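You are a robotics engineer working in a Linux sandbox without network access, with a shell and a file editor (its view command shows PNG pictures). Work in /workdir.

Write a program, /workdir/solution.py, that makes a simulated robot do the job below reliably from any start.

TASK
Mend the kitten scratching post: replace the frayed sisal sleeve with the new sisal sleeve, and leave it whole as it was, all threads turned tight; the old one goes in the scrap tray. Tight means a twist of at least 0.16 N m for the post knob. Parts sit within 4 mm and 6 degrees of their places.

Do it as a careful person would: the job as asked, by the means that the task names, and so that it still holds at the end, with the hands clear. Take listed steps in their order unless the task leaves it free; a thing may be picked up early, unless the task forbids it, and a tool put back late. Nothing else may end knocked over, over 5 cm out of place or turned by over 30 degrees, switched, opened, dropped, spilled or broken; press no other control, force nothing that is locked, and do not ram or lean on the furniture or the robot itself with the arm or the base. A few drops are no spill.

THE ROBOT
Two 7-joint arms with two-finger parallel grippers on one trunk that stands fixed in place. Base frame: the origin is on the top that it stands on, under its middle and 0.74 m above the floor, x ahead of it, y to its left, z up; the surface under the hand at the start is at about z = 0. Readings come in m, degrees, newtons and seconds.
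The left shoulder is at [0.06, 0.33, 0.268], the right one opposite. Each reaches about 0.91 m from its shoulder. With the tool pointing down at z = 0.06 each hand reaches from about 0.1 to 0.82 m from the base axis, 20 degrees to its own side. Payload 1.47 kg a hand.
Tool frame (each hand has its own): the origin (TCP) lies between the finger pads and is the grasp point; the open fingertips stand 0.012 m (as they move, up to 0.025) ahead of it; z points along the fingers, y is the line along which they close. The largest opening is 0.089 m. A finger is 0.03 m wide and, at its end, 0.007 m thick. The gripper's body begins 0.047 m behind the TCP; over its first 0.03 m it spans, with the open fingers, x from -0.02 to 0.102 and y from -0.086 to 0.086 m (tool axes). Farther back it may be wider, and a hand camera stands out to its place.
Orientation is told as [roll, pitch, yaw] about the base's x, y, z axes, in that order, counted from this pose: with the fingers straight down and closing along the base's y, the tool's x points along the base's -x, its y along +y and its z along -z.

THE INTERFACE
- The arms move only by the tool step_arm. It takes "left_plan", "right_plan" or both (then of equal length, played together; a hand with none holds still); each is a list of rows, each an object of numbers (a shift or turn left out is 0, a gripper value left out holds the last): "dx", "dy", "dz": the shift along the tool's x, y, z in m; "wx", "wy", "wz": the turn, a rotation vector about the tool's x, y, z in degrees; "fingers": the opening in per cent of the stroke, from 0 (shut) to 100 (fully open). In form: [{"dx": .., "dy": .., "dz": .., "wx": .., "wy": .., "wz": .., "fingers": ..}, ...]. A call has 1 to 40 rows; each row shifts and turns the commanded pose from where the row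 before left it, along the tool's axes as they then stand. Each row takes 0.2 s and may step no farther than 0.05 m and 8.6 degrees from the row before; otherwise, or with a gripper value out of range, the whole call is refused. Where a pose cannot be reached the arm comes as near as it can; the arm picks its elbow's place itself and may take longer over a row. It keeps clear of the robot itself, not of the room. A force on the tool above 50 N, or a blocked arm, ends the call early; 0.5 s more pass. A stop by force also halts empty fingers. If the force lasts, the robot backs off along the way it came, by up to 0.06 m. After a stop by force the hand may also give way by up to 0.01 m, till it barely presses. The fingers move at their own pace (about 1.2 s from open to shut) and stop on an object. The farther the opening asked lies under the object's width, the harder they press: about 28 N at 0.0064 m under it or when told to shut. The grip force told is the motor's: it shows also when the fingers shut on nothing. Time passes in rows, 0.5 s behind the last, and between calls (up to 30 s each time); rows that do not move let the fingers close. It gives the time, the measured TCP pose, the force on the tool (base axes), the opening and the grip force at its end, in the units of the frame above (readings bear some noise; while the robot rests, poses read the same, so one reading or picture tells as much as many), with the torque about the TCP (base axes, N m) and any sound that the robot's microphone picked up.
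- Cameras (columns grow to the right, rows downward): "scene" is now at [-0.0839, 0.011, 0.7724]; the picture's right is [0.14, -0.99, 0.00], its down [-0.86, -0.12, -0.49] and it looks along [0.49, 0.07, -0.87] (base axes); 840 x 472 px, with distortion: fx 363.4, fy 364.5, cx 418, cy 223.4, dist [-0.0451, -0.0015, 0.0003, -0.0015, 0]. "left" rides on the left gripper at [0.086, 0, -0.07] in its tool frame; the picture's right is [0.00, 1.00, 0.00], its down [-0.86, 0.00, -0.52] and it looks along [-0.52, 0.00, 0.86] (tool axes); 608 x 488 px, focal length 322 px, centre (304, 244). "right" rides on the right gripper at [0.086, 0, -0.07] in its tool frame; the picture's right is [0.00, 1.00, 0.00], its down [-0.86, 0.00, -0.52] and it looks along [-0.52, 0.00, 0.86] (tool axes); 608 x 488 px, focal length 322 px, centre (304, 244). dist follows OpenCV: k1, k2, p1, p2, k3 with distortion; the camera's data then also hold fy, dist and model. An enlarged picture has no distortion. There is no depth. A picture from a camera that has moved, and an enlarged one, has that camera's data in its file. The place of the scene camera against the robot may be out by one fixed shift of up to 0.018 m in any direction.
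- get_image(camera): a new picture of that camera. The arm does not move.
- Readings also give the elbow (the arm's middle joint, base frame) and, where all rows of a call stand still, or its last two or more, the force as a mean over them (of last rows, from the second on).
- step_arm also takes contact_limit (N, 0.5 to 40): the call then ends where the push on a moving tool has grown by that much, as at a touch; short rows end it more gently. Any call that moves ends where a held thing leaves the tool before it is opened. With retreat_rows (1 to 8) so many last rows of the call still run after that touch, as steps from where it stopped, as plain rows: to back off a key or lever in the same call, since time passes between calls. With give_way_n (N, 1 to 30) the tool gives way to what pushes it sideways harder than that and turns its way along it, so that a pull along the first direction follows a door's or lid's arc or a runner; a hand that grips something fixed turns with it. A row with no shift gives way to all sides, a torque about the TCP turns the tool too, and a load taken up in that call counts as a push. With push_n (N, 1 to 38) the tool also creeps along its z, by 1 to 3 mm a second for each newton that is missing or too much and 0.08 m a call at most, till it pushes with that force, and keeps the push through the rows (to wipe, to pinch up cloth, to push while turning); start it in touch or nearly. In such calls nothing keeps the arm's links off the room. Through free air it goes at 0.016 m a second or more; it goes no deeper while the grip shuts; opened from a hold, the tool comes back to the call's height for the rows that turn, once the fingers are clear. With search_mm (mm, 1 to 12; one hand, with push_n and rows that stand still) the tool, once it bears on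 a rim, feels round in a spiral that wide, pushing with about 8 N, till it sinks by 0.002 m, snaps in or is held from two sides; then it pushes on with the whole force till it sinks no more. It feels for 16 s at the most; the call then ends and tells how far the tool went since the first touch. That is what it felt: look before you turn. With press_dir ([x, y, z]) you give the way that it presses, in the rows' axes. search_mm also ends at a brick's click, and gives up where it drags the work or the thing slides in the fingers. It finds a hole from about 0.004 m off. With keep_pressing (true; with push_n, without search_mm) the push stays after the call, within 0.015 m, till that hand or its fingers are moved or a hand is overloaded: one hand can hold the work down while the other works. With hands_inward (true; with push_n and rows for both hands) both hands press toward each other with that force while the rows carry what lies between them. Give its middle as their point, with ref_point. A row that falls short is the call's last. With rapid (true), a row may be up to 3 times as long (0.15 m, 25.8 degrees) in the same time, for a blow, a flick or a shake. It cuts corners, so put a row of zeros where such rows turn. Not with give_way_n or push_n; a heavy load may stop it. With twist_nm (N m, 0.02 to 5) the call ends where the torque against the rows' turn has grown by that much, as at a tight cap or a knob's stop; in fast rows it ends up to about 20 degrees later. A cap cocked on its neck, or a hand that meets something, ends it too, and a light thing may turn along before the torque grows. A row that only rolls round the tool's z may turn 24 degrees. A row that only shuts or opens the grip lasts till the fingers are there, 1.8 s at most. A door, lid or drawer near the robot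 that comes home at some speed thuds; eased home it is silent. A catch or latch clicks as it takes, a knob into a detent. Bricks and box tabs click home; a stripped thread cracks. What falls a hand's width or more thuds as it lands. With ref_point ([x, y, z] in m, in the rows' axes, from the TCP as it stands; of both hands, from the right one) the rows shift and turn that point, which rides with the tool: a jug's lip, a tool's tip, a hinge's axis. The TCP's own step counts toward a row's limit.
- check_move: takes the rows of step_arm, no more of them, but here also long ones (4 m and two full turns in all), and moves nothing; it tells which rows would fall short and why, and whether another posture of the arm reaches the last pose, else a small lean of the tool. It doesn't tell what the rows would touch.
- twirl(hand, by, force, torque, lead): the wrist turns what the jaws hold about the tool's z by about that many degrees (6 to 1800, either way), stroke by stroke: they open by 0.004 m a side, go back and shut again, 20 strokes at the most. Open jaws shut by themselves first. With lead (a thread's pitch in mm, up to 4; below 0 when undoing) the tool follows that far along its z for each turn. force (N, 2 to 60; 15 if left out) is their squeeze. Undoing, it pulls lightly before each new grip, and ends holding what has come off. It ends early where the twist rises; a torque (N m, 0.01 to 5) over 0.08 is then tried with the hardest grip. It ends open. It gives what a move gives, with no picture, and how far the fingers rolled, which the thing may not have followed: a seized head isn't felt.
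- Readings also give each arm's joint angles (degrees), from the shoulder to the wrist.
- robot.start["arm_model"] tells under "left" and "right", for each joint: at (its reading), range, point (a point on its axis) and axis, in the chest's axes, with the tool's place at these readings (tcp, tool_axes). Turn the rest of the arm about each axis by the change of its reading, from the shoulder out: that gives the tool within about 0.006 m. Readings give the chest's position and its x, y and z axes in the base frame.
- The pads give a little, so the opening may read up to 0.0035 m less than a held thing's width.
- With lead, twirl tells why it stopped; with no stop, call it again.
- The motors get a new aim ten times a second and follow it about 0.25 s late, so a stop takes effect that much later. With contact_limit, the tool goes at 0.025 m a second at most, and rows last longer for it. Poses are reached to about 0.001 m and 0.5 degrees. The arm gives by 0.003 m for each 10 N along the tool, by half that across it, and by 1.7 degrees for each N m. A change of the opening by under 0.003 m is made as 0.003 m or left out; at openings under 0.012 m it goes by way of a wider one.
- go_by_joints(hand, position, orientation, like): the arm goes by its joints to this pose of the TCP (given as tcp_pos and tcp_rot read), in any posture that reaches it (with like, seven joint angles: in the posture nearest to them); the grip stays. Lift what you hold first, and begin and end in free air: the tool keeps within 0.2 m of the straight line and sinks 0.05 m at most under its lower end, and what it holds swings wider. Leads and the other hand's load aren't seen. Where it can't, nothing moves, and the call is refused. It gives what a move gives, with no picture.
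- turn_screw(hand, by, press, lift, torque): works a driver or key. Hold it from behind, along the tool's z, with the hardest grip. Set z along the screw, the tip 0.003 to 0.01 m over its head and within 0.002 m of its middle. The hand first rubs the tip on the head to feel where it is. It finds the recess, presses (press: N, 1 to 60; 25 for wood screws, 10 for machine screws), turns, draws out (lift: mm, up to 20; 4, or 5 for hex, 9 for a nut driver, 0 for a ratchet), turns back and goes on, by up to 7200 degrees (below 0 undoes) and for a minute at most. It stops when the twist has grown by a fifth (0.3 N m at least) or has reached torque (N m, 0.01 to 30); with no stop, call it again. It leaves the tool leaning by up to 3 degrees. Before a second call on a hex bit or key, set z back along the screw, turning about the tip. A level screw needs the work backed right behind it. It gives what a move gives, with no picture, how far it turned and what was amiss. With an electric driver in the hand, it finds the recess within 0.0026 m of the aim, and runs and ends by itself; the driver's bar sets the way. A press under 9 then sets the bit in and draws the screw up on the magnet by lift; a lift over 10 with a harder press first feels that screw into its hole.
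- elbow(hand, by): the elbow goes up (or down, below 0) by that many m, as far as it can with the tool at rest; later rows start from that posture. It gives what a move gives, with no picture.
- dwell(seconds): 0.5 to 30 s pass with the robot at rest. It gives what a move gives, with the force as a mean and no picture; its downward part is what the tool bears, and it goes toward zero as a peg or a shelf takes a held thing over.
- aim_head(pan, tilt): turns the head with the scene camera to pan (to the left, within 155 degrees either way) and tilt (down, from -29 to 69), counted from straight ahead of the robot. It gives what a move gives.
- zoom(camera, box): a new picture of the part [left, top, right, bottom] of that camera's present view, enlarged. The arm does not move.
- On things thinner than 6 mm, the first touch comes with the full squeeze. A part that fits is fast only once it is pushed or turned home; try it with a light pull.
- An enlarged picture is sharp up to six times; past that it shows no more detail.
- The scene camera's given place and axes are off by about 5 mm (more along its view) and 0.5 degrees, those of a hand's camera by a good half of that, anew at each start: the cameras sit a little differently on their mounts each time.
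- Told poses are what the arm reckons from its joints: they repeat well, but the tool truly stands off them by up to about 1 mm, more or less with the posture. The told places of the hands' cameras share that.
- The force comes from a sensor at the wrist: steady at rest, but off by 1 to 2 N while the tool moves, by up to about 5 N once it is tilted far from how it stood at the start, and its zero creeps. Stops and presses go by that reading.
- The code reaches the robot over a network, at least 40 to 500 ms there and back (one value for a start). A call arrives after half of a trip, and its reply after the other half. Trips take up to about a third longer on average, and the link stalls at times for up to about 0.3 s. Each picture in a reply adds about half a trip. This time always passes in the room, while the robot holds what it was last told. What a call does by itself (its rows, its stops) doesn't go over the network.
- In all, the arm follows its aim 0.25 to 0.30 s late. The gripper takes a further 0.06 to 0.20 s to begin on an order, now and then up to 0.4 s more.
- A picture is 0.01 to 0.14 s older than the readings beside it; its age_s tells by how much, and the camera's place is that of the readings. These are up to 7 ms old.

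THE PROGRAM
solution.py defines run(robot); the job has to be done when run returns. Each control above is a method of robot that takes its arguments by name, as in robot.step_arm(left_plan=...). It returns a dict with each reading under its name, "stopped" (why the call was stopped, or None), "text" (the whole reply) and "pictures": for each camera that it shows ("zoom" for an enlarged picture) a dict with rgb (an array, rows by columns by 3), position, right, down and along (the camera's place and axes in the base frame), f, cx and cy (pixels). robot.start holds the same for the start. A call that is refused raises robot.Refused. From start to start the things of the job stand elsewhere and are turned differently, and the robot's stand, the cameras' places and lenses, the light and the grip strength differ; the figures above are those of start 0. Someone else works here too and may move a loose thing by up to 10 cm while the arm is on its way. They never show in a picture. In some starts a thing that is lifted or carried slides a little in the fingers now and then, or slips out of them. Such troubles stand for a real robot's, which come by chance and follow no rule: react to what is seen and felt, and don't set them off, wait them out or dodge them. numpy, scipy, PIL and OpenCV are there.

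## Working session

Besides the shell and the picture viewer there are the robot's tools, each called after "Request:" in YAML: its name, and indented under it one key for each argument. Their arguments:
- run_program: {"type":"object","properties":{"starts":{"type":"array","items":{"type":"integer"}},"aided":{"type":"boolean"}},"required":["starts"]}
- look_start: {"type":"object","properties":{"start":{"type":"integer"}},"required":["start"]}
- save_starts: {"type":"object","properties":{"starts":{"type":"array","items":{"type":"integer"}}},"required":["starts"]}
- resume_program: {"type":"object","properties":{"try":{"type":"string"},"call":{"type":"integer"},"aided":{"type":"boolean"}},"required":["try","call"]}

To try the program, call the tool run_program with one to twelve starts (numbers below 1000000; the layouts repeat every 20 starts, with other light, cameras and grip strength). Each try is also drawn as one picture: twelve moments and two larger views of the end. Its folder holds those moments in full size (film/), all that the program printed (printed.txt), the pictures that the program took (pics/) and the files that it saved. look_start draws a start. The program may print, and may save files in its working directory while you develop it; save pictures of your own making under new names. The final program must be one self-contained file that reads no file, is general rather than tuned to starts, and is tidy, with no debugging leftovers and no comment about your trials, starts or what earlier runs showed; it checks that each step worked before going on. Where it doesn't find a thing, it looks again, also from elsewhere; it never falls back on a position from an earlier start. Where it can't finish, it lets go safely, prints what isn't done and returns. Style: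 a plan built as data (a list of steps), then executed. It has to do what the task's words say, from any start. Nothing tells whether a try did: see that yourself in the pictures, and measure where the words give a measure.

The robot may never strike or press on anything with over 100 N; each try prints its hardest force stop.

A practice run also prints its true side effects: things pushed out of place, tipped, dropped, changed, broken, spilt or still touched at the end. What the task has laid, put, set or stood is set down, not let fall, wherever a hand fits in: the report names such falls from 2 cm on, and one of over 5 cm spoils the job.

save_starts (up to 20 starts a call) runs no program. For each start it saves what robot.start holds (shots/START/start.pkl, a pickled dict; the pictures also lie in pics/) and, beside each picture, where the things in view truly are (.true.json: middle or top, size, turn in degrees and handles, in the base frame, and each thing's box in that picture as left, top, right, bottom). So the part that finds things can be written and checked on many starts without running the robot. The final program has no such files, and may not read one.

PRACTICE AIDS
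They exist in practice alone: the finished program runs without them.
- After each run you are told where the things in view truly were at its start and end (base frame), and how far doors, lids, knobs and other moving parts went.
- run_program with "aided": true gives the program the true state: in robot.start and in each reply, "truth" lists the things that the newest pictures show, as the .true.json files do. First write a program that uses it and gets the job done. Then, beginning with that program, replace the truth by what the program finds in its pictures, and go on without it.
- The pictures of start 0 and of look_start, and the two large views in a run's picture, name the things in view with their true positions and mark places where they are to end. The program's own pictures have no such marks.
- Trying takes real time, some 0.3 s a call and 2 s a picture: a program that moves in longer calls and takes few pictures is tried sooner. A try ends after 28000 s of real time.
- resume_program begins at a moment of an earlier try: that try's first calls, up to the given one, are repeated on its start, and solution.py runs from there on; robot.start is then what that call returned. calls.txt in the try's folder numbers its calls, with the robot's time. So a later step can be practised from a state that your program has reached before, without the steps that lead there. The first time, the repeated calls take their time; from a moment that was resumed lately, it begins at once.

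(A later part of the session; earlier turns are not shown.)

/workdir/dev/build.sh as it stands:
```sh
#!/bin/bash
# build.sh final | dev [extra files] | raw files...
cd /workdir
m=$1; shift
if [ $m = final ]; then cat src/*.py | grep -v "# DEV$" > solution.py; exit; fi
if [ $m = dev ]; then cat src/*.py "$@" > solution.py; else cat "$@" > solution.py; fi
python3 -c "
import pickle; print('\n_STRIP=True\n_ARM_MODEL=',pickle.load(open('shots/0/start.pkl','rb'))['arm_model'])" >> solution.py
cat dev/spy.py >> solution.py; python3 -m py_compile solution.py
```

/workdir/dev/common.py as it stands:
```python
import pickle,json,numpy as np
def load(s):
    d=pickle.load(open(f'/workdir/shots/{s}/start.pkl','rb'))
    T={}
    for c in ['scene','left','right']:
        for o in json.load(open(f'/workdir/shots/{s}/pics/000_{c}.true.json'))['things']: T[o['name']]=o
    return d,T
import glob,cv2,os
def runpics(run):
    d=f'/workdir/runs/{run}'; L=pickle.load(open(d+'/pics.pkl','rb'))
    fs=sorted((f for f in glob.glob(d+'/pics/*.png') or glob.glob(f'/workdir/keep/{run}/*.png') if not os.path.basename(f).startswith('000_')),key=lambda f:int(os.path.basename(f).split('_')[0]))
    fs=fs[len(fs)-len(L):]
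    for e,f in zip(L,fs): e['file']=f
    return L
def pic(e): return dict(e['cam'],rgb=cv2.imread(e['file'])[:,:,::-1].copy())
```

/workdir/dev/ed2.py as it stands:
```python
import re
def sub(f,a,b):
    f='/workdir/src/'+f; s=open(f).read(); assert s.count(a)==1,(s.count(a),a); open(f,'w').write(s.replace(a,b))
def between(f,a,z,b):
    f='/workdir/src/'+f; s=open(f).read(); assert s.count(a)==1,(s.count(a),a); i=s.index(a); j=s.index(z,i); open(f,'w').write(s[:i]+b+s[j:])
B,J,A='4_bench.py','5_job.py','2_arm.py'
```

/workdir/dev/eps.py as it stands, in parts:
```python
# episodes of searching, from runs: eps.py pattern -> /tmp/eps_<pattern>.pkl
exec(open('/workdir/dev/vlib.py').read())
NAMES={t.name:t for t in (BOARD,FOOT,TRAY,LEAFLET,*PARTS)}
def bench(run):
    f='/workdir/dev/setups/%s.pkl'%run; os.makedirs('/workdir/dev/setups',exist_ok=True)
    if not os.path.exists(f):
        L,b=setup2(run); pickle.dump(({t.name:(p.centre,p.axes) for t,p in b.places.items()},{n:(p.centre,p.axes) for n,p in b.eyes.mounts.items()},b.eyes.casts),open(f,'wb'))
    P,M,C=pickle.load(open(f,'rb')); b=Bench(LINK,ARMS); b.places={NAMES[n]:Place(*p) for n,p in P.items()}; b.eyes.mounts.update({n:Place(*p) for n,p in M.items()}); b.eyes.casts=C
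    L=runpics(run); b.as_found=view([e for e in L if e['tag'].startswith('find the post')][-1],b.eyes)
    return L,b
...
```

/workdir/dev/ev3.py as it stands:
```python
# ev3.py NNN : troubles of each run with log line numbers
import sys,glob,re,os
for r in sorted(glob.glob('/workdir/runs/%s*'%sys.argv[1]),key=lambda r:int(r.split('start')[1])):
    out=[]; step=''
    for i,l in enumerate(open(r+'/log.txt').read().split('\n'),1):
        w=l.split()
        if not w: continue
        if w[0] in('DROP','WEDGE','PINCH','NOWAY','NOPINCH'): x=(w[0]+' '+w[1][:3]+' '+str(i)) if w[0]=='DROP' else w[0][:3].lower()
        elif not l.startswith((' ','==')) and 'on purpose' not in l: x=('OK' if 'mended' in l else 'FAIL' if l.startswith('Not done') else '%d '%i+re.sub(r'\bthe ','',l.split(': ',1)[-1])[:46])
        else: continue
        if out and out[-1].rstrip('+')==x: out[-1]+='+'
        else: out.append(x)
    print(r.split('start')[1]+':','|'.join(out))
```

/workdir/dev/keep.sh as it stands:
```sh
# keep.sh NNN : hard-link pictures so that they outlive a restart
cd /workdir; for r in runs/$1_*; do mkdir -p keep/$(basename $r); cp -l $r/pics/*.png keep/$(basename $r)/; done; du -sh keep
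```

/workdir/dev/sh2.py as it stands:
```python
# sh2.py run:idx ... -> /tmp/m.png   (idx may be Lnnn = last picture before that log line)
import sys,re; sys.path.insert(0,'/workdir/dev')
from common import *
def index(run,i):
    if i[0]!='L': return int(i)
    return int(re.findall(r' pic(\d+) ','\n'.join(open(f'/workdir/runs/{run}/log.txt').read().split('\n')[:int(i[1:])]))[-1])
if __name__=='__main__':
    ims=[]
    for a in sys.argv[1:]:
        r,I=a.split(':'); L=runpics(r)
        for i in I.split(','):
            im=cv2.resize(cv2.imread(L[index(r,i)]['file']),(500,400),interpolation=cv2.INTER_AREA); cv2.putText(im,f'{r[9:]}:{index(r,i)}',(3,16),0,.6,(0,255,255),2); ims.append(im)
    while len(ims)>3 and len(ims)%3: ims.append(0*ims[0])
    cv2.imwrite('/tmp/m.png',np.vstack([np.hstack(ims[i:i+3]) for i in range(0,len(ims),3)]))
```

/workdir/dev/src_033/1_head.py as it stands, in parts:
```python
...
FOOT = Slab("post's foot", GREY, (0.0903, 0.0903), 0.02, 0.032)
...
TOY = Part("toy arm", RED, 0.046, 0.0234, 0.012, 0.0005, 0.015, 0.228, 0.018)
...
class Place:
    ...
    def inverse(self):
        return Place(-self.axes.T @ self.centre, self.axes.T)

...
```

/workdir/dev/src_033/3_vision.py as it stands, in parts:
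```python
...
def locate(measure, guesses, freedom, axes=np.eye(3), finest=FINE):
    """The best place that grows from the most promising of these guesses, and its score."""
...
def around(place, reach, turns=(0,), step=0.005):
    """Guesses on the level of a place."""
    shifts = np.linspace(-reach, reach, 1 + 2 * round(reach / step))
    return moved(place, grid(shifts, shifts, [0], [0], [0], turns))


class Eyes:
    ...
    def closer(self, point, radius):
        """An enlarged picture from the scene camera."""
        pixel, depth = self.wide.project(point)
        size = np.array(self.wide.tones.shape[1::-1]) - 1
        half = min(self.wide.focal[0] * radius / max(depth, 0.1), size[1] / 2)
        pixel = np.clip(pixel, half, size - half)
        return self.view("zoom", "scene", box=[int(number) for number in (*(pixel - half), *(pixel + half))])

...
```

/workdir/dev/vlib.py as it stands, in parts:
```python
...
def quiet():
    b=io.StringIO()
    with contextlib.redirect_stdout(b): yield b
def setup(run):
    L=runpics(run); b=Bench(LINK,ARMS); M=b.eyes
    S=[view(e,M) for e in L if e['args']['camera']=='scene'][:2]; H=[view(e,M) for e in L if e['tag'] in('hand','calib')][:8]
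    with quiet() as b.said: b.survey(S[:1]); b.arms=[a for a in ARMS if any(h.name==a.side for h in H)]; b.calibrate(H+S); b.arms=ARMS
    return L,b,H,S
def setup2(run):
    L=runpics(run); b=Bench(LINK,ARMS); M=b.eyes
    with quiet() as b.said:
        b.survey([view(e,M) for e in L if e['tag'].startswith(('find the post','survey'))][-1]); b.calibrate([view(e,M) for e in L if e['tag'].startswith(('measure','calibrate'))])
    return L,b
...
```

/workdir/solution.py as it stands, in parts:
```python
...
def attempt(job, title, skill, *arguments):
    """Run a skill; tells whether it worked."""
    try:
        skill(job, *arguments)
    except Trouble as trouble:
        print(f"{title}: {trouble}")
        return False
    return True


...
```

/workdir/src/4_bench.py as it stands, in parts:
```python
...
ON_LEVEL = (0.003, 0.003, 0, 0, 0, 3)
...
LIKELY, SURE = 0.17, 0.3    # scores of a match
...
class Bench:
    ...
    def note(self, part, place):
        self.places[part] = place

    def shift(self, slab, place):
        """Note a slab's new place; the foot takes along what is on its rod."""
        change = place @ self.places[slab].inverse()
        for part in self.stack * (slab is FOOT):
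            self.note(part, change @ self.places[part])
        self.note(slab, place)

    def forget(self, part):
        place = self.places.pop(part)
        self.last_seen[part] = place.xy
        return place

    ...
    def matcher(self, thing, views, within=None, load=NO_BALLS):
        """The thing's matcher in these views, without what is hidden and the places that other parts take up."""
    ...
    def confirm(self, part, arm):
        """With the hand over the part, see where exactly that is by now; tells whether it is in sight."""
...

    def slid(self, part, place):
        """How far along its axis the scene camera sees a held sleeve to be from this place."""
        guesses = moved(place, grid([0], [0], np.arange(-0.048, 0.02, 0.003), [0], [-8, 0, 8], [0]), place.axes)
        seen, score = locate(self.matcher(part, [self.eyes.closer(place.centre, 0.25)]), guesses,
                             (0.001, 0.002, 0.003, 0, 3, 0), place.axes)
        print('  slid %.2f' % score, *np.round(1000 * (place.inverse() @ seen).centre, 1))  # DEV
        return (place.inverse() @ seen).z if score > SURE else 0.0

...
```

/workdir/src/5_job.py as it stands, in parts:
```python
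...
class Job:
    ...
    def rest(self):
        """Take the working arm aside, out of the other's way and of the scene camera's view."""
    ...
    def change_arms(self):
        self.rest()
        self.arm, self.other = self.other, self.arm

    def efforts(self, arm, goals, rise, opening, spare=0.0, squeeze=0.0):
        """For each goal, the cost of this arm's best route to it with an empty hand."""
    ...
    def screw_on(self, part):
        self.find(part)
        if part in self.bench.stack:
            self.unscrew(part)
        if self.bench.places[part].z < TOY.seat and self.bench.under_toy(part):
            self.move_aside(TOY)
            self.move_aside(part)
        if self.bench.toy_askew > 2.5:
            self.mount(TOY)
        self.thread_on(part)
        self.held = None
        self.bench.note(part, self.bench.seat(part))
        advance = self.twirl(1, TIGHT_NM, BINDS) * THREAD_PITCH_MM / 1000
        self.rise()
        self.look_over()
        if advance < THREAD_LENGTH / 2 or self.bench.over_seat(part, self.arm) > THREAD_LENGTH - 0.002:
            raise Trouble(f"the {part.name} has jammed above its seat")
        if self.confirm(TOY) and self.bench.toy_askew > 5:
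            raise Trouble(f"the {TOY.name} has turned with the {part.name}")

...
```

Request:
run_program:
  starts: [0,5,6,7,13,23,102,105,115,116,120,123]
  aided: true

```text
start 0: the program ran to its end; ended at 1036 s after 305 calls; force stops 0; side effects: none; picture: runs/035_start0/film.png
truly, at the start (base frame, m): new sisal sleeve middle [0.214, 0.248, 0.085], turned -9.0 degrees; oak ring middle [0.29, 0.07, 0.19], turned -90.0 degrees; grooming brush ring middle [0.29, 0.07, 0.213], turned -90.0 degrees; toy arm middle [0.29, 0.07, 0.248], turned -90.0 degrees; post knob middle [0.29, 0.07, 0.257], turned -90.0 degrees; frayed sisal sleeve middle [0.29, 0.07, 0.107], turned -90.0 degrees; scrap tray inside top [0.29, -0.128, 0.014], turned -90.0 degrees; kitten post foot middle [0.29, 0.07, 0.133], turned -90.0 degrees
truly, at the end (base frame, m): new sisal sleeve middle [0.29, 0.07, 0.107], turned 26.0 degrees; oak ring middle [0.29, 0.069, 0.19], turned -157.0 degrees; grooming brush ring middle [0.289, 0.07, 0.213], turned -62.0 degrees; toy arm middle [0.29, 0.07, 0.248], turned -90.0 degrees; post knob middle [0.29, 0.07, 0.257], turned -99.0 degrees; frayed sisal sleeve middle [0.29, -0.129, 0.04], turned -90.0 degrees; scrap tray inside top [0.29, -0.128, 0.014], turned -90.0 degrees
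lay the frayed sleeve in the scrap tray: the part has left the fingers
The scratching post is mended. real 1813 s

start 5: the program ran to its end; ended at 960 s after 283 calls; force stops 0; side effects: none; picture: runs/035_start5/film.png
truly, at the start (base frame, m): new sisal sleeve middle [0.23, 0.224, 0.085], turned -173.0 degrees; oak ring middle [0.29, 0.07, 0.19], turned -90.0 degrees; grooming brush ring middle [0.29, 0.07, 0.213], turned -90.0 degrees; toy arm middle [0.29, 0.07, 0.248], turned -90.0 degrees; post knob middle [0.29, 0.07, 0.257], turned -90.0 degrees; frayed sisal sleeve middle [0.29, 0.07, 0.107], turned -90.0 degrees; scrap tray inside top [0.29, -0.128, 0.014], turned -90.0 degrees
truly, at the end (base frame, m): new sisal sleeve middle [0.29, 0.069, 0.107], turned -138.0 degrees; oak ring middle [0.29, 0.069, 0.19], turned 168.0 degrees; grooming brush ring middle [0.291, 0.069, 0.213], turned 166.0 degrees; toy arm middle [0.291, 0.07, 0.248], turned -90.0 degrees; post knob middle [0.29, 0.07, 0.257], turned -89.0 degrees; frayed sisal sleeve middle [0.291, -0.129, 0.04], turned -90.0 degrees; scrap tray inside top [0.29, -0.128, 0.014], turned -90.0 degrees
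The scratching post is mended. real 1786 s

start 6: the program ran to its end; ended at 1092 s after 296 calls; force stops 0; side effects: none; picture: runs/035_start6/film.png
truly, at the start (base frame, m): new sisal sleeve middle [0.203, 0.217, 0.085], turned -12.0 degrees; oak ring middle [0.29, 0.07, 0.19], turned -90.0 degrees; grooming brush ring middle [0.29, 0.07, 0.213], turned -90.0 degrees; toy arm middle [0.29, 0.07, 0.248], turned -90.0 degrees; post knob middle [0.29, 0.07, 0.257], turned -90.0 degrees; frayed sisal sleeve middle [0.29, 0.07, 0.107], turned -90.0 degrees; scrap tray inside top [0.29, -0.128, 0.014], turned -90.0 degrees; scrap tray middle [0.29, -0.128, 0.026], turned -90.0 degrees; kitten post foot middle [0.29, 0.07, 0.133], turned -90.0 degrees
truly, at the end (base frame, m): new sisal sleeve middle [0.29, 0.069, 0.107], turned 28.0 degrees; oak ring middle [0.289, 0.069, 0.19], turned -158.0 degrees; grooming brush ring middle [0.29, 0.07, 0.213], turned 155.0 degrees; toy arm middle [0.289, 0.069, 0.248], turned -90.0 degrees; post knob middle [0.29, 0.069, 0.257], turned 50.0 degrees; frayed sisal sleeve middle [0.288, -0.13, 0.04], turned -91.0 degrees; scrap tray inside top [0.29, -0.128, 0.014], turned -90.0 degrees
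The scratching post is mended. real 1961 s

start 7: the program ran to its end; ended at 1553 s after 398 calls; force stops 0; side effects: none; picture: runs/035_start7/film.png
truly, at the start (base frame, m): new sisal sleeve middle [0.21, 0.293, 0.085], turned 123.0 degrees; oak ring middle [0.29, 0.12, 0.19], turned -90.0 degrees; grooming brush ring middle [0.29, 0.12, 0.213], turned -90.0 degrees; toy arm middle [0.29, 0.12, 0.248], turned -90.0 degrees; post knob middle [0.29, 0.12, 0.257], turned -90.0 degrees; frayed sisal sleeve middle [0.29, 0.12, 0.107], turned -90.0 degrees; scrap tray inside top [0.29, -0.078, 0.014], turned -90.0 degrees; scrap tray middle [0.29, -0.078, 0.026], turned -90.0 degrees; scratching post leaflet middle [0.575, 0.168, 0.133], turned -99.0 degrees; kitten post foot middle [0.29, 0.12, 0.133], turned -90.0 degrees
truly, at the end (base frame, m): new sisal sleeve middle [0.29, 0.117, 0.107], turned 151.0 degrees; oak ring middle [0.291, 0.117, 0.19], turned -47.0 degrees; grooming brush ring middle [0.291, 0.117, 0.213], turned -171.0 degrees; toy arm middle [0.292, 0.118, 0.248], turned -91.0 degrees; post knob middle [0.291, 0.117, 0.257], turned -121.0 degrees; frayed sisal sleeve middle [0.292, -0.079, 0.04], turned -90.0 degrees; scrap tray inside top [0.29, -0.078, 0.014], turned -90.0 degrees
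ght: the toy arm has turned with the post knob
screw the post knob on tight: the toy arm sits askew
The scratching post is mended. real 2859 s

start 13: the program ran to its end; ended at 971 s after 278 calls; force stops 0; side effects: none; picture: runs/035_start13/film.png
truly, at the start (base frame, m): new sisal sleeve middle [0.22, 0.257, 0.085], turned -110.0 degrees; oak ring middle [0.29, 0.07, 0.19], turned -90.0 degrees; grooming brush ring middle [0.29, 0.07, 0.213], turned -90.0 degrees; toy arm middle [0.29, 0.07, 0.248], turned -90.0 degrees; post knob middle [0.29, 0.07, 0.257], turned -90.0 degrees; frayed sisal sleeve middle [0.29, 0.07, 0.107], turned -90.0 degrees; scrap tray inside top [0.29, -0.128, 0.014], turned -90.0 degrees; kitten post foot middle [0.29, 0.07, 0.133], turned -90.0 degrees
truly, at the end (base frame, m): new sisal sleeve middle [0.291, 0.07, 0.107], turned -83.0 degrees; oak ring middle [0.291, 0.07, 0.19], turned -69.0 degrees; grooming brush ring middle [0.29, 0.07, 0.213], turned -60.0 degrees; toy arm middle [0.291, 0.069, 0.248], turned -90.0 degrees; post knob middle [0.29, 0.07, 0.257], turned -66.0 degrees; frayed sisal sleeve middle [0.29, -0.131, 0.04], turned -90.0 degrees; scrap tray inside top [0.29, -0.128, 0.014], turned -90.0 degrees
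The scratching post is mended. real 1784 s

start 23: the program ran to its end; ended at 1091 s after 328 calls; force stops 0; side effects: none; picture: runs/035_start23/film.png
truly, at the start (base frame, m): new sisal sleeve middle [0.219, 0.322, 0.085], turned 96.0 degrees; oak ring middle [0.24, 0.17, 0.19], turned -90.0 degrees; grooming brush ring middle [0.24, 0.17, 0.213], turned -90.0 degrees; toy arm middle [0.24, 0.17, 0.248], turned -90.0 degrees; post knob middle [0.24, 0.17, 0.257], turned -90.0 degrees; frayed sisal sleeve middle [0.24, 0.17, 0.107], turned -90.0 degrees; scrap tray inside top [0.24, -0.028, 0.014], turned -90.0 degrees; scratching post leaflet middle [0.508, 0.151, 0.133], turned -81.0 degrees; kitten post foot middle [0.24, 0.17, 0.133], turned -90.0 degrees; scrap tray middle [0.24, -0.028, 0.026], turned -90.0 degrees; mending board middle [0.24, 0.17, 0.005], turned -90.0 degrees
truly, at the end (base frame, m): new sisal sleeve middle [0.239, 0.17, 0.107], turned -13.0 degrees; oak ring middle [0.24, 0.169, 0.19], turned -118.0 degrees; grooming brush ring middle [0.24, 0.169, 0.213], turned -61.0 degrees; toy arm middle [0.24, 0.169, 0.248], turned -90.0 degrees; post knob middle [0.24, 0.17, 0.257], turned 81.0 degrees; frayed sisal sleeve middle [0.24, -0.028, 0.04], turned -90.0 degrees; scrap tray inside top [0.24, -0.028, 0.014], turned -90.0 degrees
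put the oak ring back: the oak ring sticks on the rod
The scratching post is mended. real 2102 s

start 102: the program ran to its end; ended at 1226 s after 364 calls; force stops 0; side effects: none; picture: runs/035_start102/film.png
truly, at the start (base frame, m): new sisal sleeve middle [0.266, 0.215, 0.085], turned 178.0 degrees; oak ring middle [0.29, 0.02, 0.19], turned -90.0 degrees; grooming brush ring middle [0.29, 0.02, 0.213], turned -90.0 degrees; toy arm middle [0.29, 0.02, 0.248], turned -90.0 degrees; post knob middle [0.29, 0.02, 0.257], turned -90.0 degrees; frayed sisal sleeve middle [0.29, 0.02, 0.107], turned -90.0 degrees; scrap tray inside top [0.29, -0.178, 0.014], turned -90.0 degrees
truly, at the end (base frame, m): new sisal sleeve middle [0.29, 0.019, 0.107], turned -98.0 degrees; oak ring middle [0.29, 0.019, 0.19], turned 84.0 degrees; grooming brush ring middle [0.29, 0.019, 0.213], turned 26.0 degrees; toy arm middle [0.291, 0.019, 0.248], turned -90.0 degrees; post knob middle [0.29, 0.02, 0.257], turned 105.0 degrees; frayed sisal sleeve middle [0.289, -0.181, 0.04], turned -99.0 degrees; scrap tray inside top [0.29, -0.178, 0.014], turned -90.0 degrees
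screw the post knob on tight: the part has left the fingers
The scratching post is mended. real 2228 s

start 105: the program ran to its end; ended at 1011 s after 280 calls; force stops 0; side effects: none; picture: runs/035_start105/film.png
truly, at the start (base frame, m): new sisal sleeve middle [0.23, 0.224, 0.085], turned -173.0 degrees; oak ring middle [0.29, 0.07, 0.19], turned -90.0 degrees; grooming brush ring middle [0.29, 0.07, 0.213], turned -90.0 degrees; toy arm middle [0.29, 0.07, 0.248], turned -90.0 degrees; post knob middle [0.29, 0.07, 0.257], turned -90.0 degrees; frayed sisal sleeve middle [0.29, 0.07, 0.107], turned -90.0 degrees; scrap tray inside top [0.29, -0.128, 0.014], turned -90.0 degrees; kitten post foot middle [0.29, 0.07, 0.133], turned -90.0 degrees
truly, at the end (base frame, m): new sisal sleeve middle [0.29, 0.072, 0.107], turned -135.0 degrees; oak ring middle [0.291, 0.071, 0.19], turned -89.0 degrees; grooming brush ring middle [0.29, 0.071, 0.213], turned -9.0 degrees; toy arm middle [0.291, 0.071, 0.248], turned -90.0 degrees; post knob middle [0.29, 0.071, 0.257], turned -68.0 degrees; frayed sisal sleeve middle [0.294, -0.127, 0.04], turned -90.0 degrees; scrap tray inside top [0.29, -0.128, 0.014], turned -90.0 degrees
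The scratching post is mended. real 1867 s

start 115: the program ran to its end; ended at 1042 s after 305 calls; force stops 0; side effects: none; picture: runs/035_start115/film.png
truly, at the start (base frame, m): new sisal sleeve middle [0.322, 0.21, 0.085], turned -43.0 degrees; oak ring middle [0.29, 0.02, 0.19], turned -90.0 degrees; grooming brush ring middle [0.29, 0.02, 0.213], turned -90.0 degrees; toy arm middle [0.29, 0.02, 0.248], turned -90.0 degrees; post knob middle [0.29, 0.02, 0.257], turned -90.0 degrees; frayed sisal sleeve middle [0.29, 0.02, 0.107], turned -90.0 degrees; scrap tray inside top [0.29, -0.178, 0.014], turned -90.0 degrees; scratching post leaflet middle [0.601, -0.05, 0.133], turned -95.0 degrees
truly, at the end (base frame, m): new sisal sleeve middle [0.29, 0.019, 0.107], turned -7.0 degrees; oak ring middle [0.291, 0.019, 0.19], turned 25.0 degrees; grooming brush ring middle [0.291, 0.019, 0.213], turned -84.0 degrees; toy arm middle [0.29, 0.019, 0.248], turned -89.0 degrees; post knob middle [0.29, 0.019, 0.257], turned 59.0 degrees; frayed sisal sleeve middle [0.291, -0.179, 0.04], turned -90.0 degrees; scrap tray inside top [0.29, -0.178, 0.014], turned -90.0 degrees
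put the new sleeve on: the part has left the fingers
The scratching post is mended. real 1943 s

start 116: the program ran to its end; ended at 1007 s after 296 calls; force stops 0; side effects: none; picture: runs/035_start116/film.png
truly, at the start (base frame, m): new sisal sleeve middle [0.229, 0.301, 0.085], turned 41.0 degrees; oak ring middle [0.29, 0.12, 0.19], turned -90.0 degrees; grooming brush ring middle [0.29, 0.12, 0.213], turned -90.0 degrees; toy arm middle [0.29, 0.12, 0.248], turned -90.0 degrees; post knob middle [0.29, 0.12, 0.257], turned -90.0 degrees; frayed sisal sleeve middle [0.29, 0.12, 0.107], turned -90.0 degrees; scrap tray inside top [0.29, -0.078, 0.014], turned -90.0 degrees
truly, at the end (base frame, m): new sisal sleeve middle [0.29, 0.123, 0.107], turned 75.0 degrees; oak ring middle [0.29, 0.123, 0.19], turned -60.0 degrees; grooming brush ring middle [0.289, 0.123, 0.213], turned 54.0 degrees; toy arm middle [0.29, 0.123, 0.248], turned -93.0 degrees; post knob middle [0.289, 0.123, 0.257], turned 113.0 degrees; frayed sisal sleeve middle [0.291, -0.079, 0.04], turned -89.0 degrees; scrap tray inside top [0.29, -0.078, 0.014], turned -90.0 degrees
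The scratching post is mended. real 1904 s

start 120: the program ran to its end; ended at 1258 s after 335 calls; force stops 0; side effects: none; picture: runs/035_start120/film.png
truly, at the start (base frame, m): new sisal sleeve middle [0.214, 0.248, 0.085], turned -9.0 degrees; oak ring middle [0.29, 0.07, 0.19], turned -90.0 degrees; grooming brush ring middle [0.29, 0.07, 0.213], turned -90.0 degrees; toy arm middle [0.29, 0.07, 0.248], turned -90.0 degrees; post knob middle [0.29, 0.07, 0.257], turned -90.0 degrees; frayed sisal sleeve middle [0.29, 0.07, 0.107], turned -90.0 degrees; scrap tray inside top [0.29, -0.128, 0.014], turned -90.0 degrees; scratching post leaflet middle [0.562, 0.068, 0.133], turned -81.0 degrees; scrap tray middle [0.29, -0.128, 0.026], turned -90.0 degrees
truly, at the end (base frame, m): new sisal sleeve middle [0.291, 0.071, 0.107], turned 20.0 degrees; oak ring middle [0.291, 0.071, 0.19], turned -107.0 degrees; grooming brush ring middle [0.291, 0.071, 0.213], turned -82.0 degrees; toy arm middle [0.29, 0.071, 0.248], turned -90.0 degrees; post knob middle [0.29, 0.071, 0.257], turned 91.0 degrees; frayed sisal sleeve middle [0.291, -0.136, 0.04], turned -89.0 degrees; scrap tray inside top [0.29, -0.128, 0.014], turned -90.0 degrees
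lay the frayed sleeve in the scrap tray: the left arm has no clear way
The scratching post is mended. real 2372 s

start 123: the program ran to its end; ended at 1022 s after 304 calls; force stops 0; side effects: none; picture: runs/035_start123/film.png
truly, at the start (base frame, m): new sisal sleeve middle [0.219, 0.322, 0.085], turned 96.0 degrees; oak ring middle [0.24, 0.17, 0.19], turned -90.0 degrees; grooming brush ring middle [0.24, 0.17, 0.213], turned -90.0 degrees; toy arm middle [0.24, 0.17, 0.248], turned -90.0 degrees; post knob middle [0.24, 0.17, 0.257], turned -90.0 degrees; frayed sisal sleeve middle [0.24, 0.17, 0.107], turned -90.0 degrees; scrap tray inside top [0.24, -0.028, 0.014], turned -90.0 degrees; scratching post leaflet middle [0.508, 0.151, 0.133], turned -81.0 degrees; kitten post foot middle [0.24, 0.17, 0.133], turned -90.0 degrees; scrap tray middle [0.24, -0.028, 0.026], turned -90.0 degrees; mending board middle [0.24, 0.17, 0.005], turned -90.0 degrees
truly, at the end (base frame, m): new sisal sleeve middle [0.241, 0.172, 0.107], turned 22.0 degrees; oak ring middle [0.241, 0.171, 0.19], turned -18.0 degrees; grooming brush ring middle [0.241, 0.172, 0.213], turned 15.0 degrees; toy arm middle [0.241, 0.172, 0.248], turned -90.0 degrees; post knob middle [0.241, 0.171, 0.257], turned 141.0 degrees; frayed sisal sleeve middle [0.242, -0.028, 0.04], turned 90.0 degrees; scrap tray inside top [0.24, -0.028, 0.014], turned -90.0 degrees
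screw the post knob on tight: the fingers do not hold the post knob
The scratching post is mended. real 1918 s
```

```bash
cd /workdir && bash dev/keep.sh 035 >/dev/null 2>&1; bash dev/build.sh final; cp solution.py dev/final_035.py; python3 dev/ev3.py 035 | cut -c1-260; cat dev/ln.sh dev/c.sh; df -h /workdir | tail -1
```

```text
0: 202 part has left fingers|OK
5: OK
6: OK
7: 489 toy arm has turned with post knob|586 toy arm sits askew|OK
13: OK
23: 329 oak ring sticks on rod|OK
102: 448 part has left fingers|OK
105: OK
115: 253 part has left fingers|OK
116: OK
120: 206 left arm has no clear way|OK
123: 434 fingers do not hold post knob|OK
#!/bin/bash
# ln.sh run from to [q]: compact log lines (q keeps joints)
sed -n "$2,$3p" /workdir/runs/$1/log.txt | grep -v "check every\|^  recheck\|^  over [lps].*[0-9] $" | { [ -n "$4" ] && cat || sed 's/ q \[[^]]*\]//'; } | sed "s/^ *//; s/step_ //; s/ t[0-9.]* / /; s/, /,/g; s/\b0\././g; s/stopped in row [0-9]* ([a-z]* hand): //; s/{'camera': '\(.\)[a-z]*'}/\1/; s/ stops so far.*N//; s/the //g; s/  */ /g" | cut -c1-170
#!/bin/bash
# c.sh run from to : one-line story (s search, C confirm, T touch)
sed -n "$2,$3p" /workdir/runs/$1/log.txt | grep -v " pic[0-9]" | grep "search\|confirm\|PINCH\|RAKE\|NOWAY\|TOUCH\|^[a-z]\|LAY\|GOT\|LOST" | sed 's/^ *//; s/toy arm //; s/new sleeve //; s/post knob //; s/oak ring //; s/brush ring //; s/frayed sleeve //; s/the //g; s/\b0\././g; s/  */ /g; s/#[0-9]* step_ \(.\) t[0-9.]* \(\[[^]]*\]\).*TOUCH.*/T\2/; s/search/s/; s/confirm/C/; s/\([0-9][0-9][0-9]\)[0-9]/\1/g; s/\[ /[/; s/ \]/]/; s/, / /g; s/\([0-9]\)\.[0-9]$/\1/' | paste -s -d'|'
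/dev/vda        252G  8.7G   73G  11% /
```

```bash
cd /workdir && bash dev/ln.sh 035_start7 452 490; echo; bash dev/ln.sh 035_start7 555 587; echo; bash dev/ln.sh 035_start23 305 330
```

```text
#269 r [.2901,.1204,.3223] [-.1,-.2,-96.9] F [-.6,.6,-.3] w .0372 26.4 
#270 r [.2899,.1196,.2884] [-.1,-.2,-97.0] F [-.7,.6,-.5] w .0372 26.5 
T post knob [.29,.12,.274] -107.0 0
#271 r [.2898,.1197,.2888] [-.1,-.2,-96.9] F [-.6,.6,-.3] w .0372 26.4 
T post knob [.29,.12,.275] -107.0 0
#272 r [.2903,.1197,.2784] [.0,.1,-97.0] F [1.8,1.5,2.2] w .0372 25.9 
T post knob [.29,.12,.264] -107.0 0
seated -.7
#273 twirl r [.2902,.12,.2748] [.3,.2,92.8] F [-.6,.5,-.2] w .0564 .0 fingers rolled: 1070.0 strokes: 7
T new sisal sleeve [.29,.119,.107] 153.0 0
T grooming brush ring [.291,.12,.213] -168.0 0
T post knob [.29,.12,.26] -98.0 0
#274 twirl r [.2898,.1193,.2715] [-.9,-.2,92.8] F [-.9,.8,.0] w .0552 .0 fingers rolled: 900.0 strokes: 6
T post knob [.29,.12,.257] 81.0 0
#275 twirl r [.2891,.1203,.2715] [-.1,.4,146.4] F [-.8,.7,-.1] w .0552 .0 twist at wrist rose to torque asked for fingers rolled: 139.0 strokes: 3
T grooming brush ring [.29,.12,.213] -168.0 0
T post knob [.29,.12,.257] -102.0 0
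#276 r [.2884,.1207,.31] [-.1,.4,146.4] F [-.8,.8,-.1] w .0552 .0 
#277 pic91 s look_over
#278 pic92 r look_over
#279 pic93 r screw post knob on tight
over seat .39 [ .2 .4 -1. ]
#280 pic94 s look_over
#281 pic95 r look_over
#282 pic96 r confirm toy arm
confirm toy arm .25 [.2842 .1187 .2355] 0 95.6
screw post knob on tight: toy arm has turned with post knob
== let go safely 962.3

T toy arm [.29,.119,.306] -90.0 0
#322 pic109 l look_over
#323 l [.29,.1188,.3118] [.2,-.2,90.0] F [-.7,-.2,-.7] w .046 21.7 
#324 l [.2899,.1195,.2703] [-.3,.1,90.0] F [-.9,-.2,-.5] w .046 22.5 
T toy arm [.29,.12,.265] -90.0 1
#325 l [.29,.1196,.2706] [-.3,.2,90.0] F [-.9,-.2,-.4] w .046 22.2 
T toy arm [.291,.12,.265] -90.0 1
#326 l [.2895,.1192,.2553] [.2,.2,90.5] F [-.9,-.2,-.6] w .046 22.5 
T toy arm [.29,.12,.25] -90.0 0
#327 l [.2894,.1194,.2557] [-.3,.1,90.5] F [-1.0,-.1,-.8] w .046 21.9 
T toy arm [.29,.12,.251] -90.0 1
#328 l [.2905,.118,.2507] [.2,.1,90.5] F [-1.1,.2,.2] w .0456 27.4 TOUCH
T new sisal sleeve [.289,.119,.107] 152.0 0
T oak ring [.29,.119,.19] -46.0 0
T grooming brush ring [.29,.119,.213] -169.0 0
T toy arm [.291,.12,.248] -83.0 0
#329 l [.2905,.118,.2506] [.1,.1,90.5] F [-1.2,.2,.2] w .0456 27.0 TOUCH
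seated -2.7
#330 l [.2905,.118,.2506] [.1,.1,90.5] F [-.6,-.3,-.4] w .0595 .1 
#331 l [.2904,.1179,.29] [.1,.1,90.5] F [-.8,-.1,-.2] w .0595 .1 
#332 pic110 s look_over
#333 pic111 l look_over
#334 pic112 l confirm toy arm
confirm toy arm .55 [.2898 .1194 .2355] 0 96.8
screw post knob on tight: toy arm sits askew
== let go safely 1264.6

#187 pic63 l in_hand oak ring
#188 pic64 s look_over
#189 pic65 l look_over
#190 l [.2394,.1697,.3152] [.2,.1,143.9] F [.1,.4,-.5] w .0577 27.8 
#191 l [.2391,.1694,.2722] [.2,.1,143.9] F [.3,.4,.0] w .0577 27.8 
T oak ring [.24,.169,.252] -47.0 0
#192 l [.2393,.1695,.2724] [.2,.1,143.9] F [.3,.6,.0] w .0577 27.7 
#193 l [.2405,.1688,.2649] [.0,.1,143.9] F [.0,.4,-.5] w .0577 28.0 TOUCH
T oak ring [.241,.169,.245] -47.0 6
#194 l [.2405,.169,.26] [.0,.0,143.9] F [-.2,1.9,-.6] w .0577 27.6 
T oak ring [.24,.169,.24] -47.0 8
#195 l [.2402,.1696,.2546] [.0,.1,143.9] F [-.7,.8,.1] w .0577 27.9 TOUCH
T oak ring [.24,.17,.235] -47.0 7
#196 l [.2402,.1696,.2543] [.0,.1,143.9] F [.2,.6,-.3] w .0577 28.3 TOUCH
T oak ring [.24,.17,.234] -47.0 6
#197 l [.2403,.1696,.2527] [.0,.2,143.9] F [.2,.7,-.1] w .0577 27.9 TOUCH
T new sisal sleeve [.24,.17,.107] -13.0 0
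T oak ring [.24,.17,.233] -47.0 6
#198 l [.2403,.1695,.2523] [.0,.1,143.9] F [.1,.5,-.2] w .0577 28.4 TOUCH
T oak ring [.24,.17,.232] -47.0 6
put oak ring back: oak ring sticks on rod
== let go safely 667.0
```

```bash
cd /workdir && cat dev/nw.py | cut -c1-200; OMP_NUM_THREADS=1 python3 dev/nw.py 035_start120 | cut -c1-160 | head -12; grep -n "def runpics" -A8 dev/common.py | cut -c1-200
```

```text
import sys; args=sys.argv[1:]; sys.argv=['x']
exec(open('/workdir/dev/w_eps.py').read())
from collections import Counter
D=pickle.load(open('/workdir/runs/%s/noway.pkl'%args[0],'rb'))
for d in D[:int(args[1]) if args[1:] else 9]:
    LINK.now=d['now']
    for a in ARMS: a.aim=a.tool
    a,o=sorted(ARMS,key=lambda a:a.side!=d['side']); a.aim=Place(*d['aim']); print(d['n'],a.side,d['held'],a.pose,a.reading('joint angles'),d['trouble'][:60])
    R=a.routes(d['goals'],d['rise']); c=a.rehearse(R,d['front'],d['blocks'],o,d['squeeze']); gap,mar,g0,m0,n=a.why
    bad=gap<=np.minimum(.002,g0-.002); bm=mar<=np.minimum(4,m0-1)
    print(len(R),'ok',np.isfinite(c).sum(),'front',bad.sum(0)[:n],'hand',bad.sum(0)[n:],'joints',bm.sum(0)); print((1000*g0[0]).round(),m0[0].round())
130 left frayed sleeve [  0.29    0.07    0.449 215.914  65.014] [ 34.3  -7.1 -19.4 106.   51.9 119.4  62.2] the left arm has no clear way
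60 ok 0 front [ 0 24 60  0  0 24 60  0  0  5  0  0  0] hand [0 0 0 0 0 2 0 0 0 0 0 1 1 1 0] joints [ 0  0  0  1  0  0  0 19]
[178. 189. 186. 199. 178. 189. 186. 199. 206.  34.  69. 103. 138. 215. 215. 221. 248. 261. 259. 149. 199. 286. 263. 243. 231. 166. 162.  71.] [141. 109. 156.  7
9:def runpics(run):
10-    d=f'/workdir/runs/{run}'; L=pickle.load(open(d+'/pics.pkl','rb'))
11-    fs=sorted((f for f in glob.glob(d+'/pics/*.png') or glob.glob(f'/workdir/keep/{run}/*.png') if not os.path.basename(f).startswith('000_')),key=lambda f:int(os.path.basename(f).split('_')[0]))
12-    fs=fs[len(fs)-len(L):]
13-    for e,f in zip(L,fs): e['file']=f
14-    return L
15-def pic(e): return dict(e['cam'],rgb=cv2.imread(e['file'])[:,:,::-1].copy())
```

```bash
cd /workdir && grep -n "twirl\|T toy arm\|T new sisal\|confirm toy\|T kitten" runs/035_start116/log.txt | tail -22 | sed 's/ q \[[^]]*\]//' | cut -c1-150; for r in runs/035_*; do grep "confirm toy" $r/log.txt | tail -1; done; python3 dev/sh2.py 035_start7:96,94
```

```text
415:      T toy arm [0.29, 0.12, 0.306] -93.0 0
423:      T toy arm [0.29, 0.12, 0.306] -90.0 1
425:      T toy arm [0.29, 0.119, 0.265] -90.0 1
427:      T toy arm [0.291, 0.12, 0.265] -90.0 1
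429:      T toy arm [0.291, 0.12, 0.251] -90.0 1
431:      T toy arm [0.291, 0.119, 0.251] -90.0 1
433:      T toy arm [0.291, 0.12, 0.248] -90.0 0
443:   #260 pic83 {'camera': 'right'} confirm toy arm
445:  confirm toy arm 0.52 [0.2906 0.1207 0.2355] 0 90.4
489:   #285 twirl l t897.7 [0.2905, 0.1202, 0.2735] [-0.1, -0.6, -93.4] F [0.9, -0.6, 0.3] w 0.0562 0.0  fingers rolled: 1110.0 strokes: 7
490:      T new sisal sleeve [0.291, 0.12, 0.107] 78.0 0
493:      T toy arm [0.291, 0.121, 0.248] -90.0 0
495:      T kitten post foot [0.29, 0.121, 0.133] -90.0 0
496:   #286 twirl l t962.4 [0.2911, 0.1209, 0.2697] [-0.4, -0.6, -94.3] F [0.5, -0.4, 0.7] w 0.0558 0.0  fingers rolled: 900.0 strokes: 6
497:      T new sisal sleeve [0.291, 0.121, 0.107] 78.0 0
498:      T toy arm [0.291, 0.122, 0.248] -90.0 0
500:   #287 twirl l t988.0 [0.2896, 0.1232, 0.2687] [0.0, 0.9, 1.9] F [1.0, -0.8, 0.7] w 0.053 0.0 the twist at the wrist rose to the torque asked for
501:      T new sisal sleeve [0.29, 0.123, 0.107] 75.0 0
504:      T toy arm [0.29, 0.123, 0.248] -93.0 0
506:      T kitten post foot [0.289, 0.123, 0.133] -93.0 0
520:   #294 pic96 {'camera': 'left'} confirm toy arm
522:  confirm toy arm 0.55 [0.2898 0.1238 0.2355] 0 87.6
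  confirm toy arm 0.59 [0.2905 0.0704 0.2355] 0 90.0
  confirm toy arm 0.3 [0.29   0.0186 0.2355] 0 90.4
  confirm toy arm 0.53 [0.2909 0.0707 0.2355] 0 89.5
  confirm toy arm 0.52 [0.29   0.0193 0.2355] 0 90.7
  confirm toy arm 0.55 [0.2898 0.1238 0.2355] 0 87.6
  confirm toy arm 0.55 [0.2905 0.0718 0.2355] 0 89.6
  confirm toy arm 0.55 [0.2408 0.1724 0.2355] 0 90.0
  confirm toy arm 0.41 [0.2915 0.069  0.2355] 0 89.6
  confirm toy arm 0.53 [0.2406 0.1687 0.2355] 0 90.1
  confirm toy arm 0.51 [0.2905 0.0701 0.2355] 0 89.7
  confirm toy arm 0.54 [0.2889 0.0694 0.2355] 0 90.0
  confirm toy arm 0.57 [0.2918 0.1176 0.2355] 0 89.1
```

View /tmp/m.png

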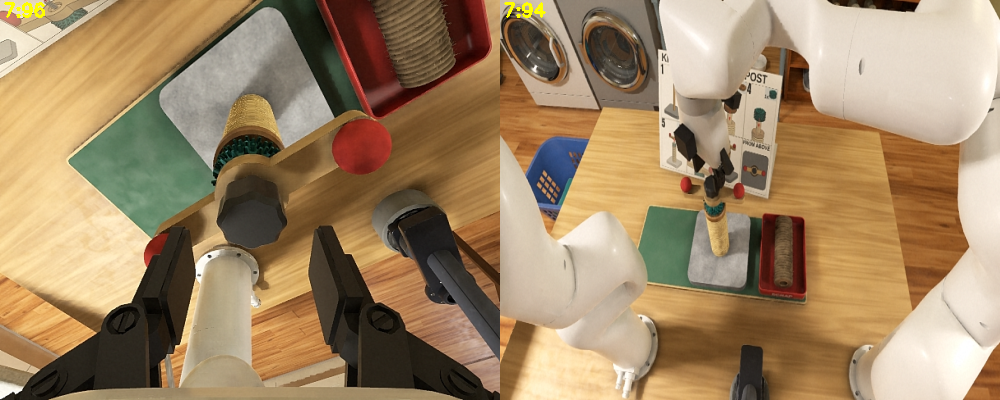

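```bash
cd /workdir && cat > /tmp/e.py <<'EOF'
exec(open('/workdir/dev/ed2.py').read())
sub(B,'''    def slid(self, part, place):''','''    def review(self):
        """With the hands away, see how the foot and the toy arm on it are turned by now."""
        view = self.eyes.closer(np.r_[self.places[FOOT].xy, 0.1], 0.25)
        for thing, most in ((FOOT, 42), (TOY, 90)):
            guesses = around(self.places[thing], 0.01, np.arange(-most, most + 1, 6))
            place, score = locate(self.matcher(thing, [view]), guesses, ON_LEVEL)
            print('  review', thing.name, round(score, 2), np.round(place.xy, 4), round(place.yaw, 1))  # DEV
            if score > SURE:
                self.shift(thing, place)

    def slid(self, part, place):''')
between(B,'    def shift(self, slab, place):','    def forget(','''    def shift(self, thing, place):
        """Note a thing's new place; the foot takes along what is on its rod."""
        change = place @ self.places[thing].inverse()
        for part in self.stack * (thing is FOOT):
            self.note(part, change @ self.places[part])
        self.note(thing, place)

''')
sub(J,'''        if self.confirm(TOY) and self.bench.toy_askew > 5:
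''','''        self.rest()
        self.bench.review()
        if self.bench.toy_askew > 5:
''')
EOF
python3 /tmp/e.py; cat > dev/v_review.py <<'EOF'
import sys; runs=sys.argv[1:]; sys.argv=['x']
exec(open('/workdir/dev/vlib.py').read())
for run in runs:
    L,b=setup2(run); e=[e for e in L if e['tag'].startswith(('measure','calibrate'))][0]
    b.eyes.closer=lambda *a: view(e,b.eyes); p0=b.places[FOOT].xy
    with quiet() as s: b.review()
    print(run[9:],[l.split()[-5:] for l in s.getvalue().replace('[',' ').replace(']',' ').split('\n') if l][0][1], s.getvalue().split('toy arm')[1].split()[0], 'askew %.1f'%b.toy_askew,np.round(1000*(b.places[FOOT].xy-p0),1),np.round(1000*(b.places[TOY].xy-p0),1))
EOF
export OMP_NUM_THREADS=1; R=($(ls runs | grep "^035_\|^030_")); python3 dev/v_review.py ${R[@]:0:12} > /tmp/o1 & python3 dev/v_review.py ${R[@]:12} > /tmp/o2; wait; cat /tmp/o1 /tmp/o2
```

```text
0 0.72 0.5 askew 0.1 [-0.5 -0.3] [-0.1  0.2]
1 0.66 0.53 askew 0.1 [-0.4  0.3] [-0.3 -0.3]
10 0.71 0.53 askew 0.3 [-0.5  0.1] [-0.2 -0. ]
13 0.63 0.53 askew 0.1 [-0.2 -0.1] [-0.5  0.2]
14 0.74 0.54 askew 0.3 [-0.4  0.5] [-0.3 -0.3]
15 0.74 0.57 askew 0.1 [-0.4  0.2] [ 0.1 -0.1]
17 0.66 0.52 askew 0.3 [-0.4 -0.1] [-0.1 -0. ]
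2 0.73 0.53 askew 0.0 [-0.3  0.3] [-0.3 -0.1]
5 0.64 0.53 askew 0.1 [-1.   0.1] [-0.3  0.3]
6 0.73 0.53 askew 0.1 [-1.  -0.2] [0.2 0. ]
8 0.69 0.49 askew 0.3 [-1.1  0.1] [ 0.  -0.1]
9 0.7 0.33 askew 0.3 [0.3 0.3] [2.3 0.2]
0 0.72 0.5 askew 0.1 [-0.4 -0.3] [-0.   0.2]
102 0.74 0.52 askew 0.2 [-0.7  0.2] [0.1 0.1]
105 0.69 0.52 askew 0.2 [ 0.1 -0. ] [-0.2 -0. ]
115 0.72 0.56 askew 0.1 [-0.5 -0.3] [-0.1 -0. ]
116 0.73 0.52 askew 0.0 [-0.7 -0.2] [0.1 0.1]
120 0.73 0.53 askew 0.0 [-0.7 -0.2] [0.1 0.2]
123 0.62 0.54 askew 0.0 [-0.3  0.2] [-0.1 -0.2]
13 0.62 0.53 askew 0.0 [-0.2 -0.4] [-0.4  0.3]
23 0.71 0.55 askew 0.1 [-0.7  0.1] [0.2 0.1]
5 0.65 0.54 askew 0.1 [-0.6 -0.3] [-0.2  0.1]
6 0.73 0.53 askew 0.1 [-1.3 -0.2] [ 0.1 -0. ]
7 0.72 0.52 askew 0.0 [-0.3 -0.4] [-0.2  0. ]
```

```bash
cd /workdir && cat > /tmp/e.py <<'EOF'
exec(open('/workdir/dev/ed2.py').read())
sub(J,'''    """Run a skill; tells whether it worked."""
    try:
        skill(job, *arguments)
    except Trouble as trouble:
        print(f"{title}: {trouble}")
''','''    """Run a skill; tells whether it worked. No error may keep the robot from letting go safely."""
    try:
        skill(job, *arguments)
    except Exception as error:
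        print(f"{title}: {error if isinstance(error, Trouble) else repr(error)}")
''')
EOF
python3 /tmp/e.py; bash dev/build.sh final; python3 -m py_compile solution.py; python3 -m pyflakes solution.py 2>/dev/null; awk 'length>120' solution.py; grep -n "DEV\|print(" solution.py; cp solution.py dev/final_036.py
```

```text
1989:        print(f"{title}: {error if isinstance(error, Trouble) else repr(error)}")
2003:            print("Not done: " + "; ".join(title for title, *_ in PLAN[index:]))
2005:    print("The scratching post is mended.")
```

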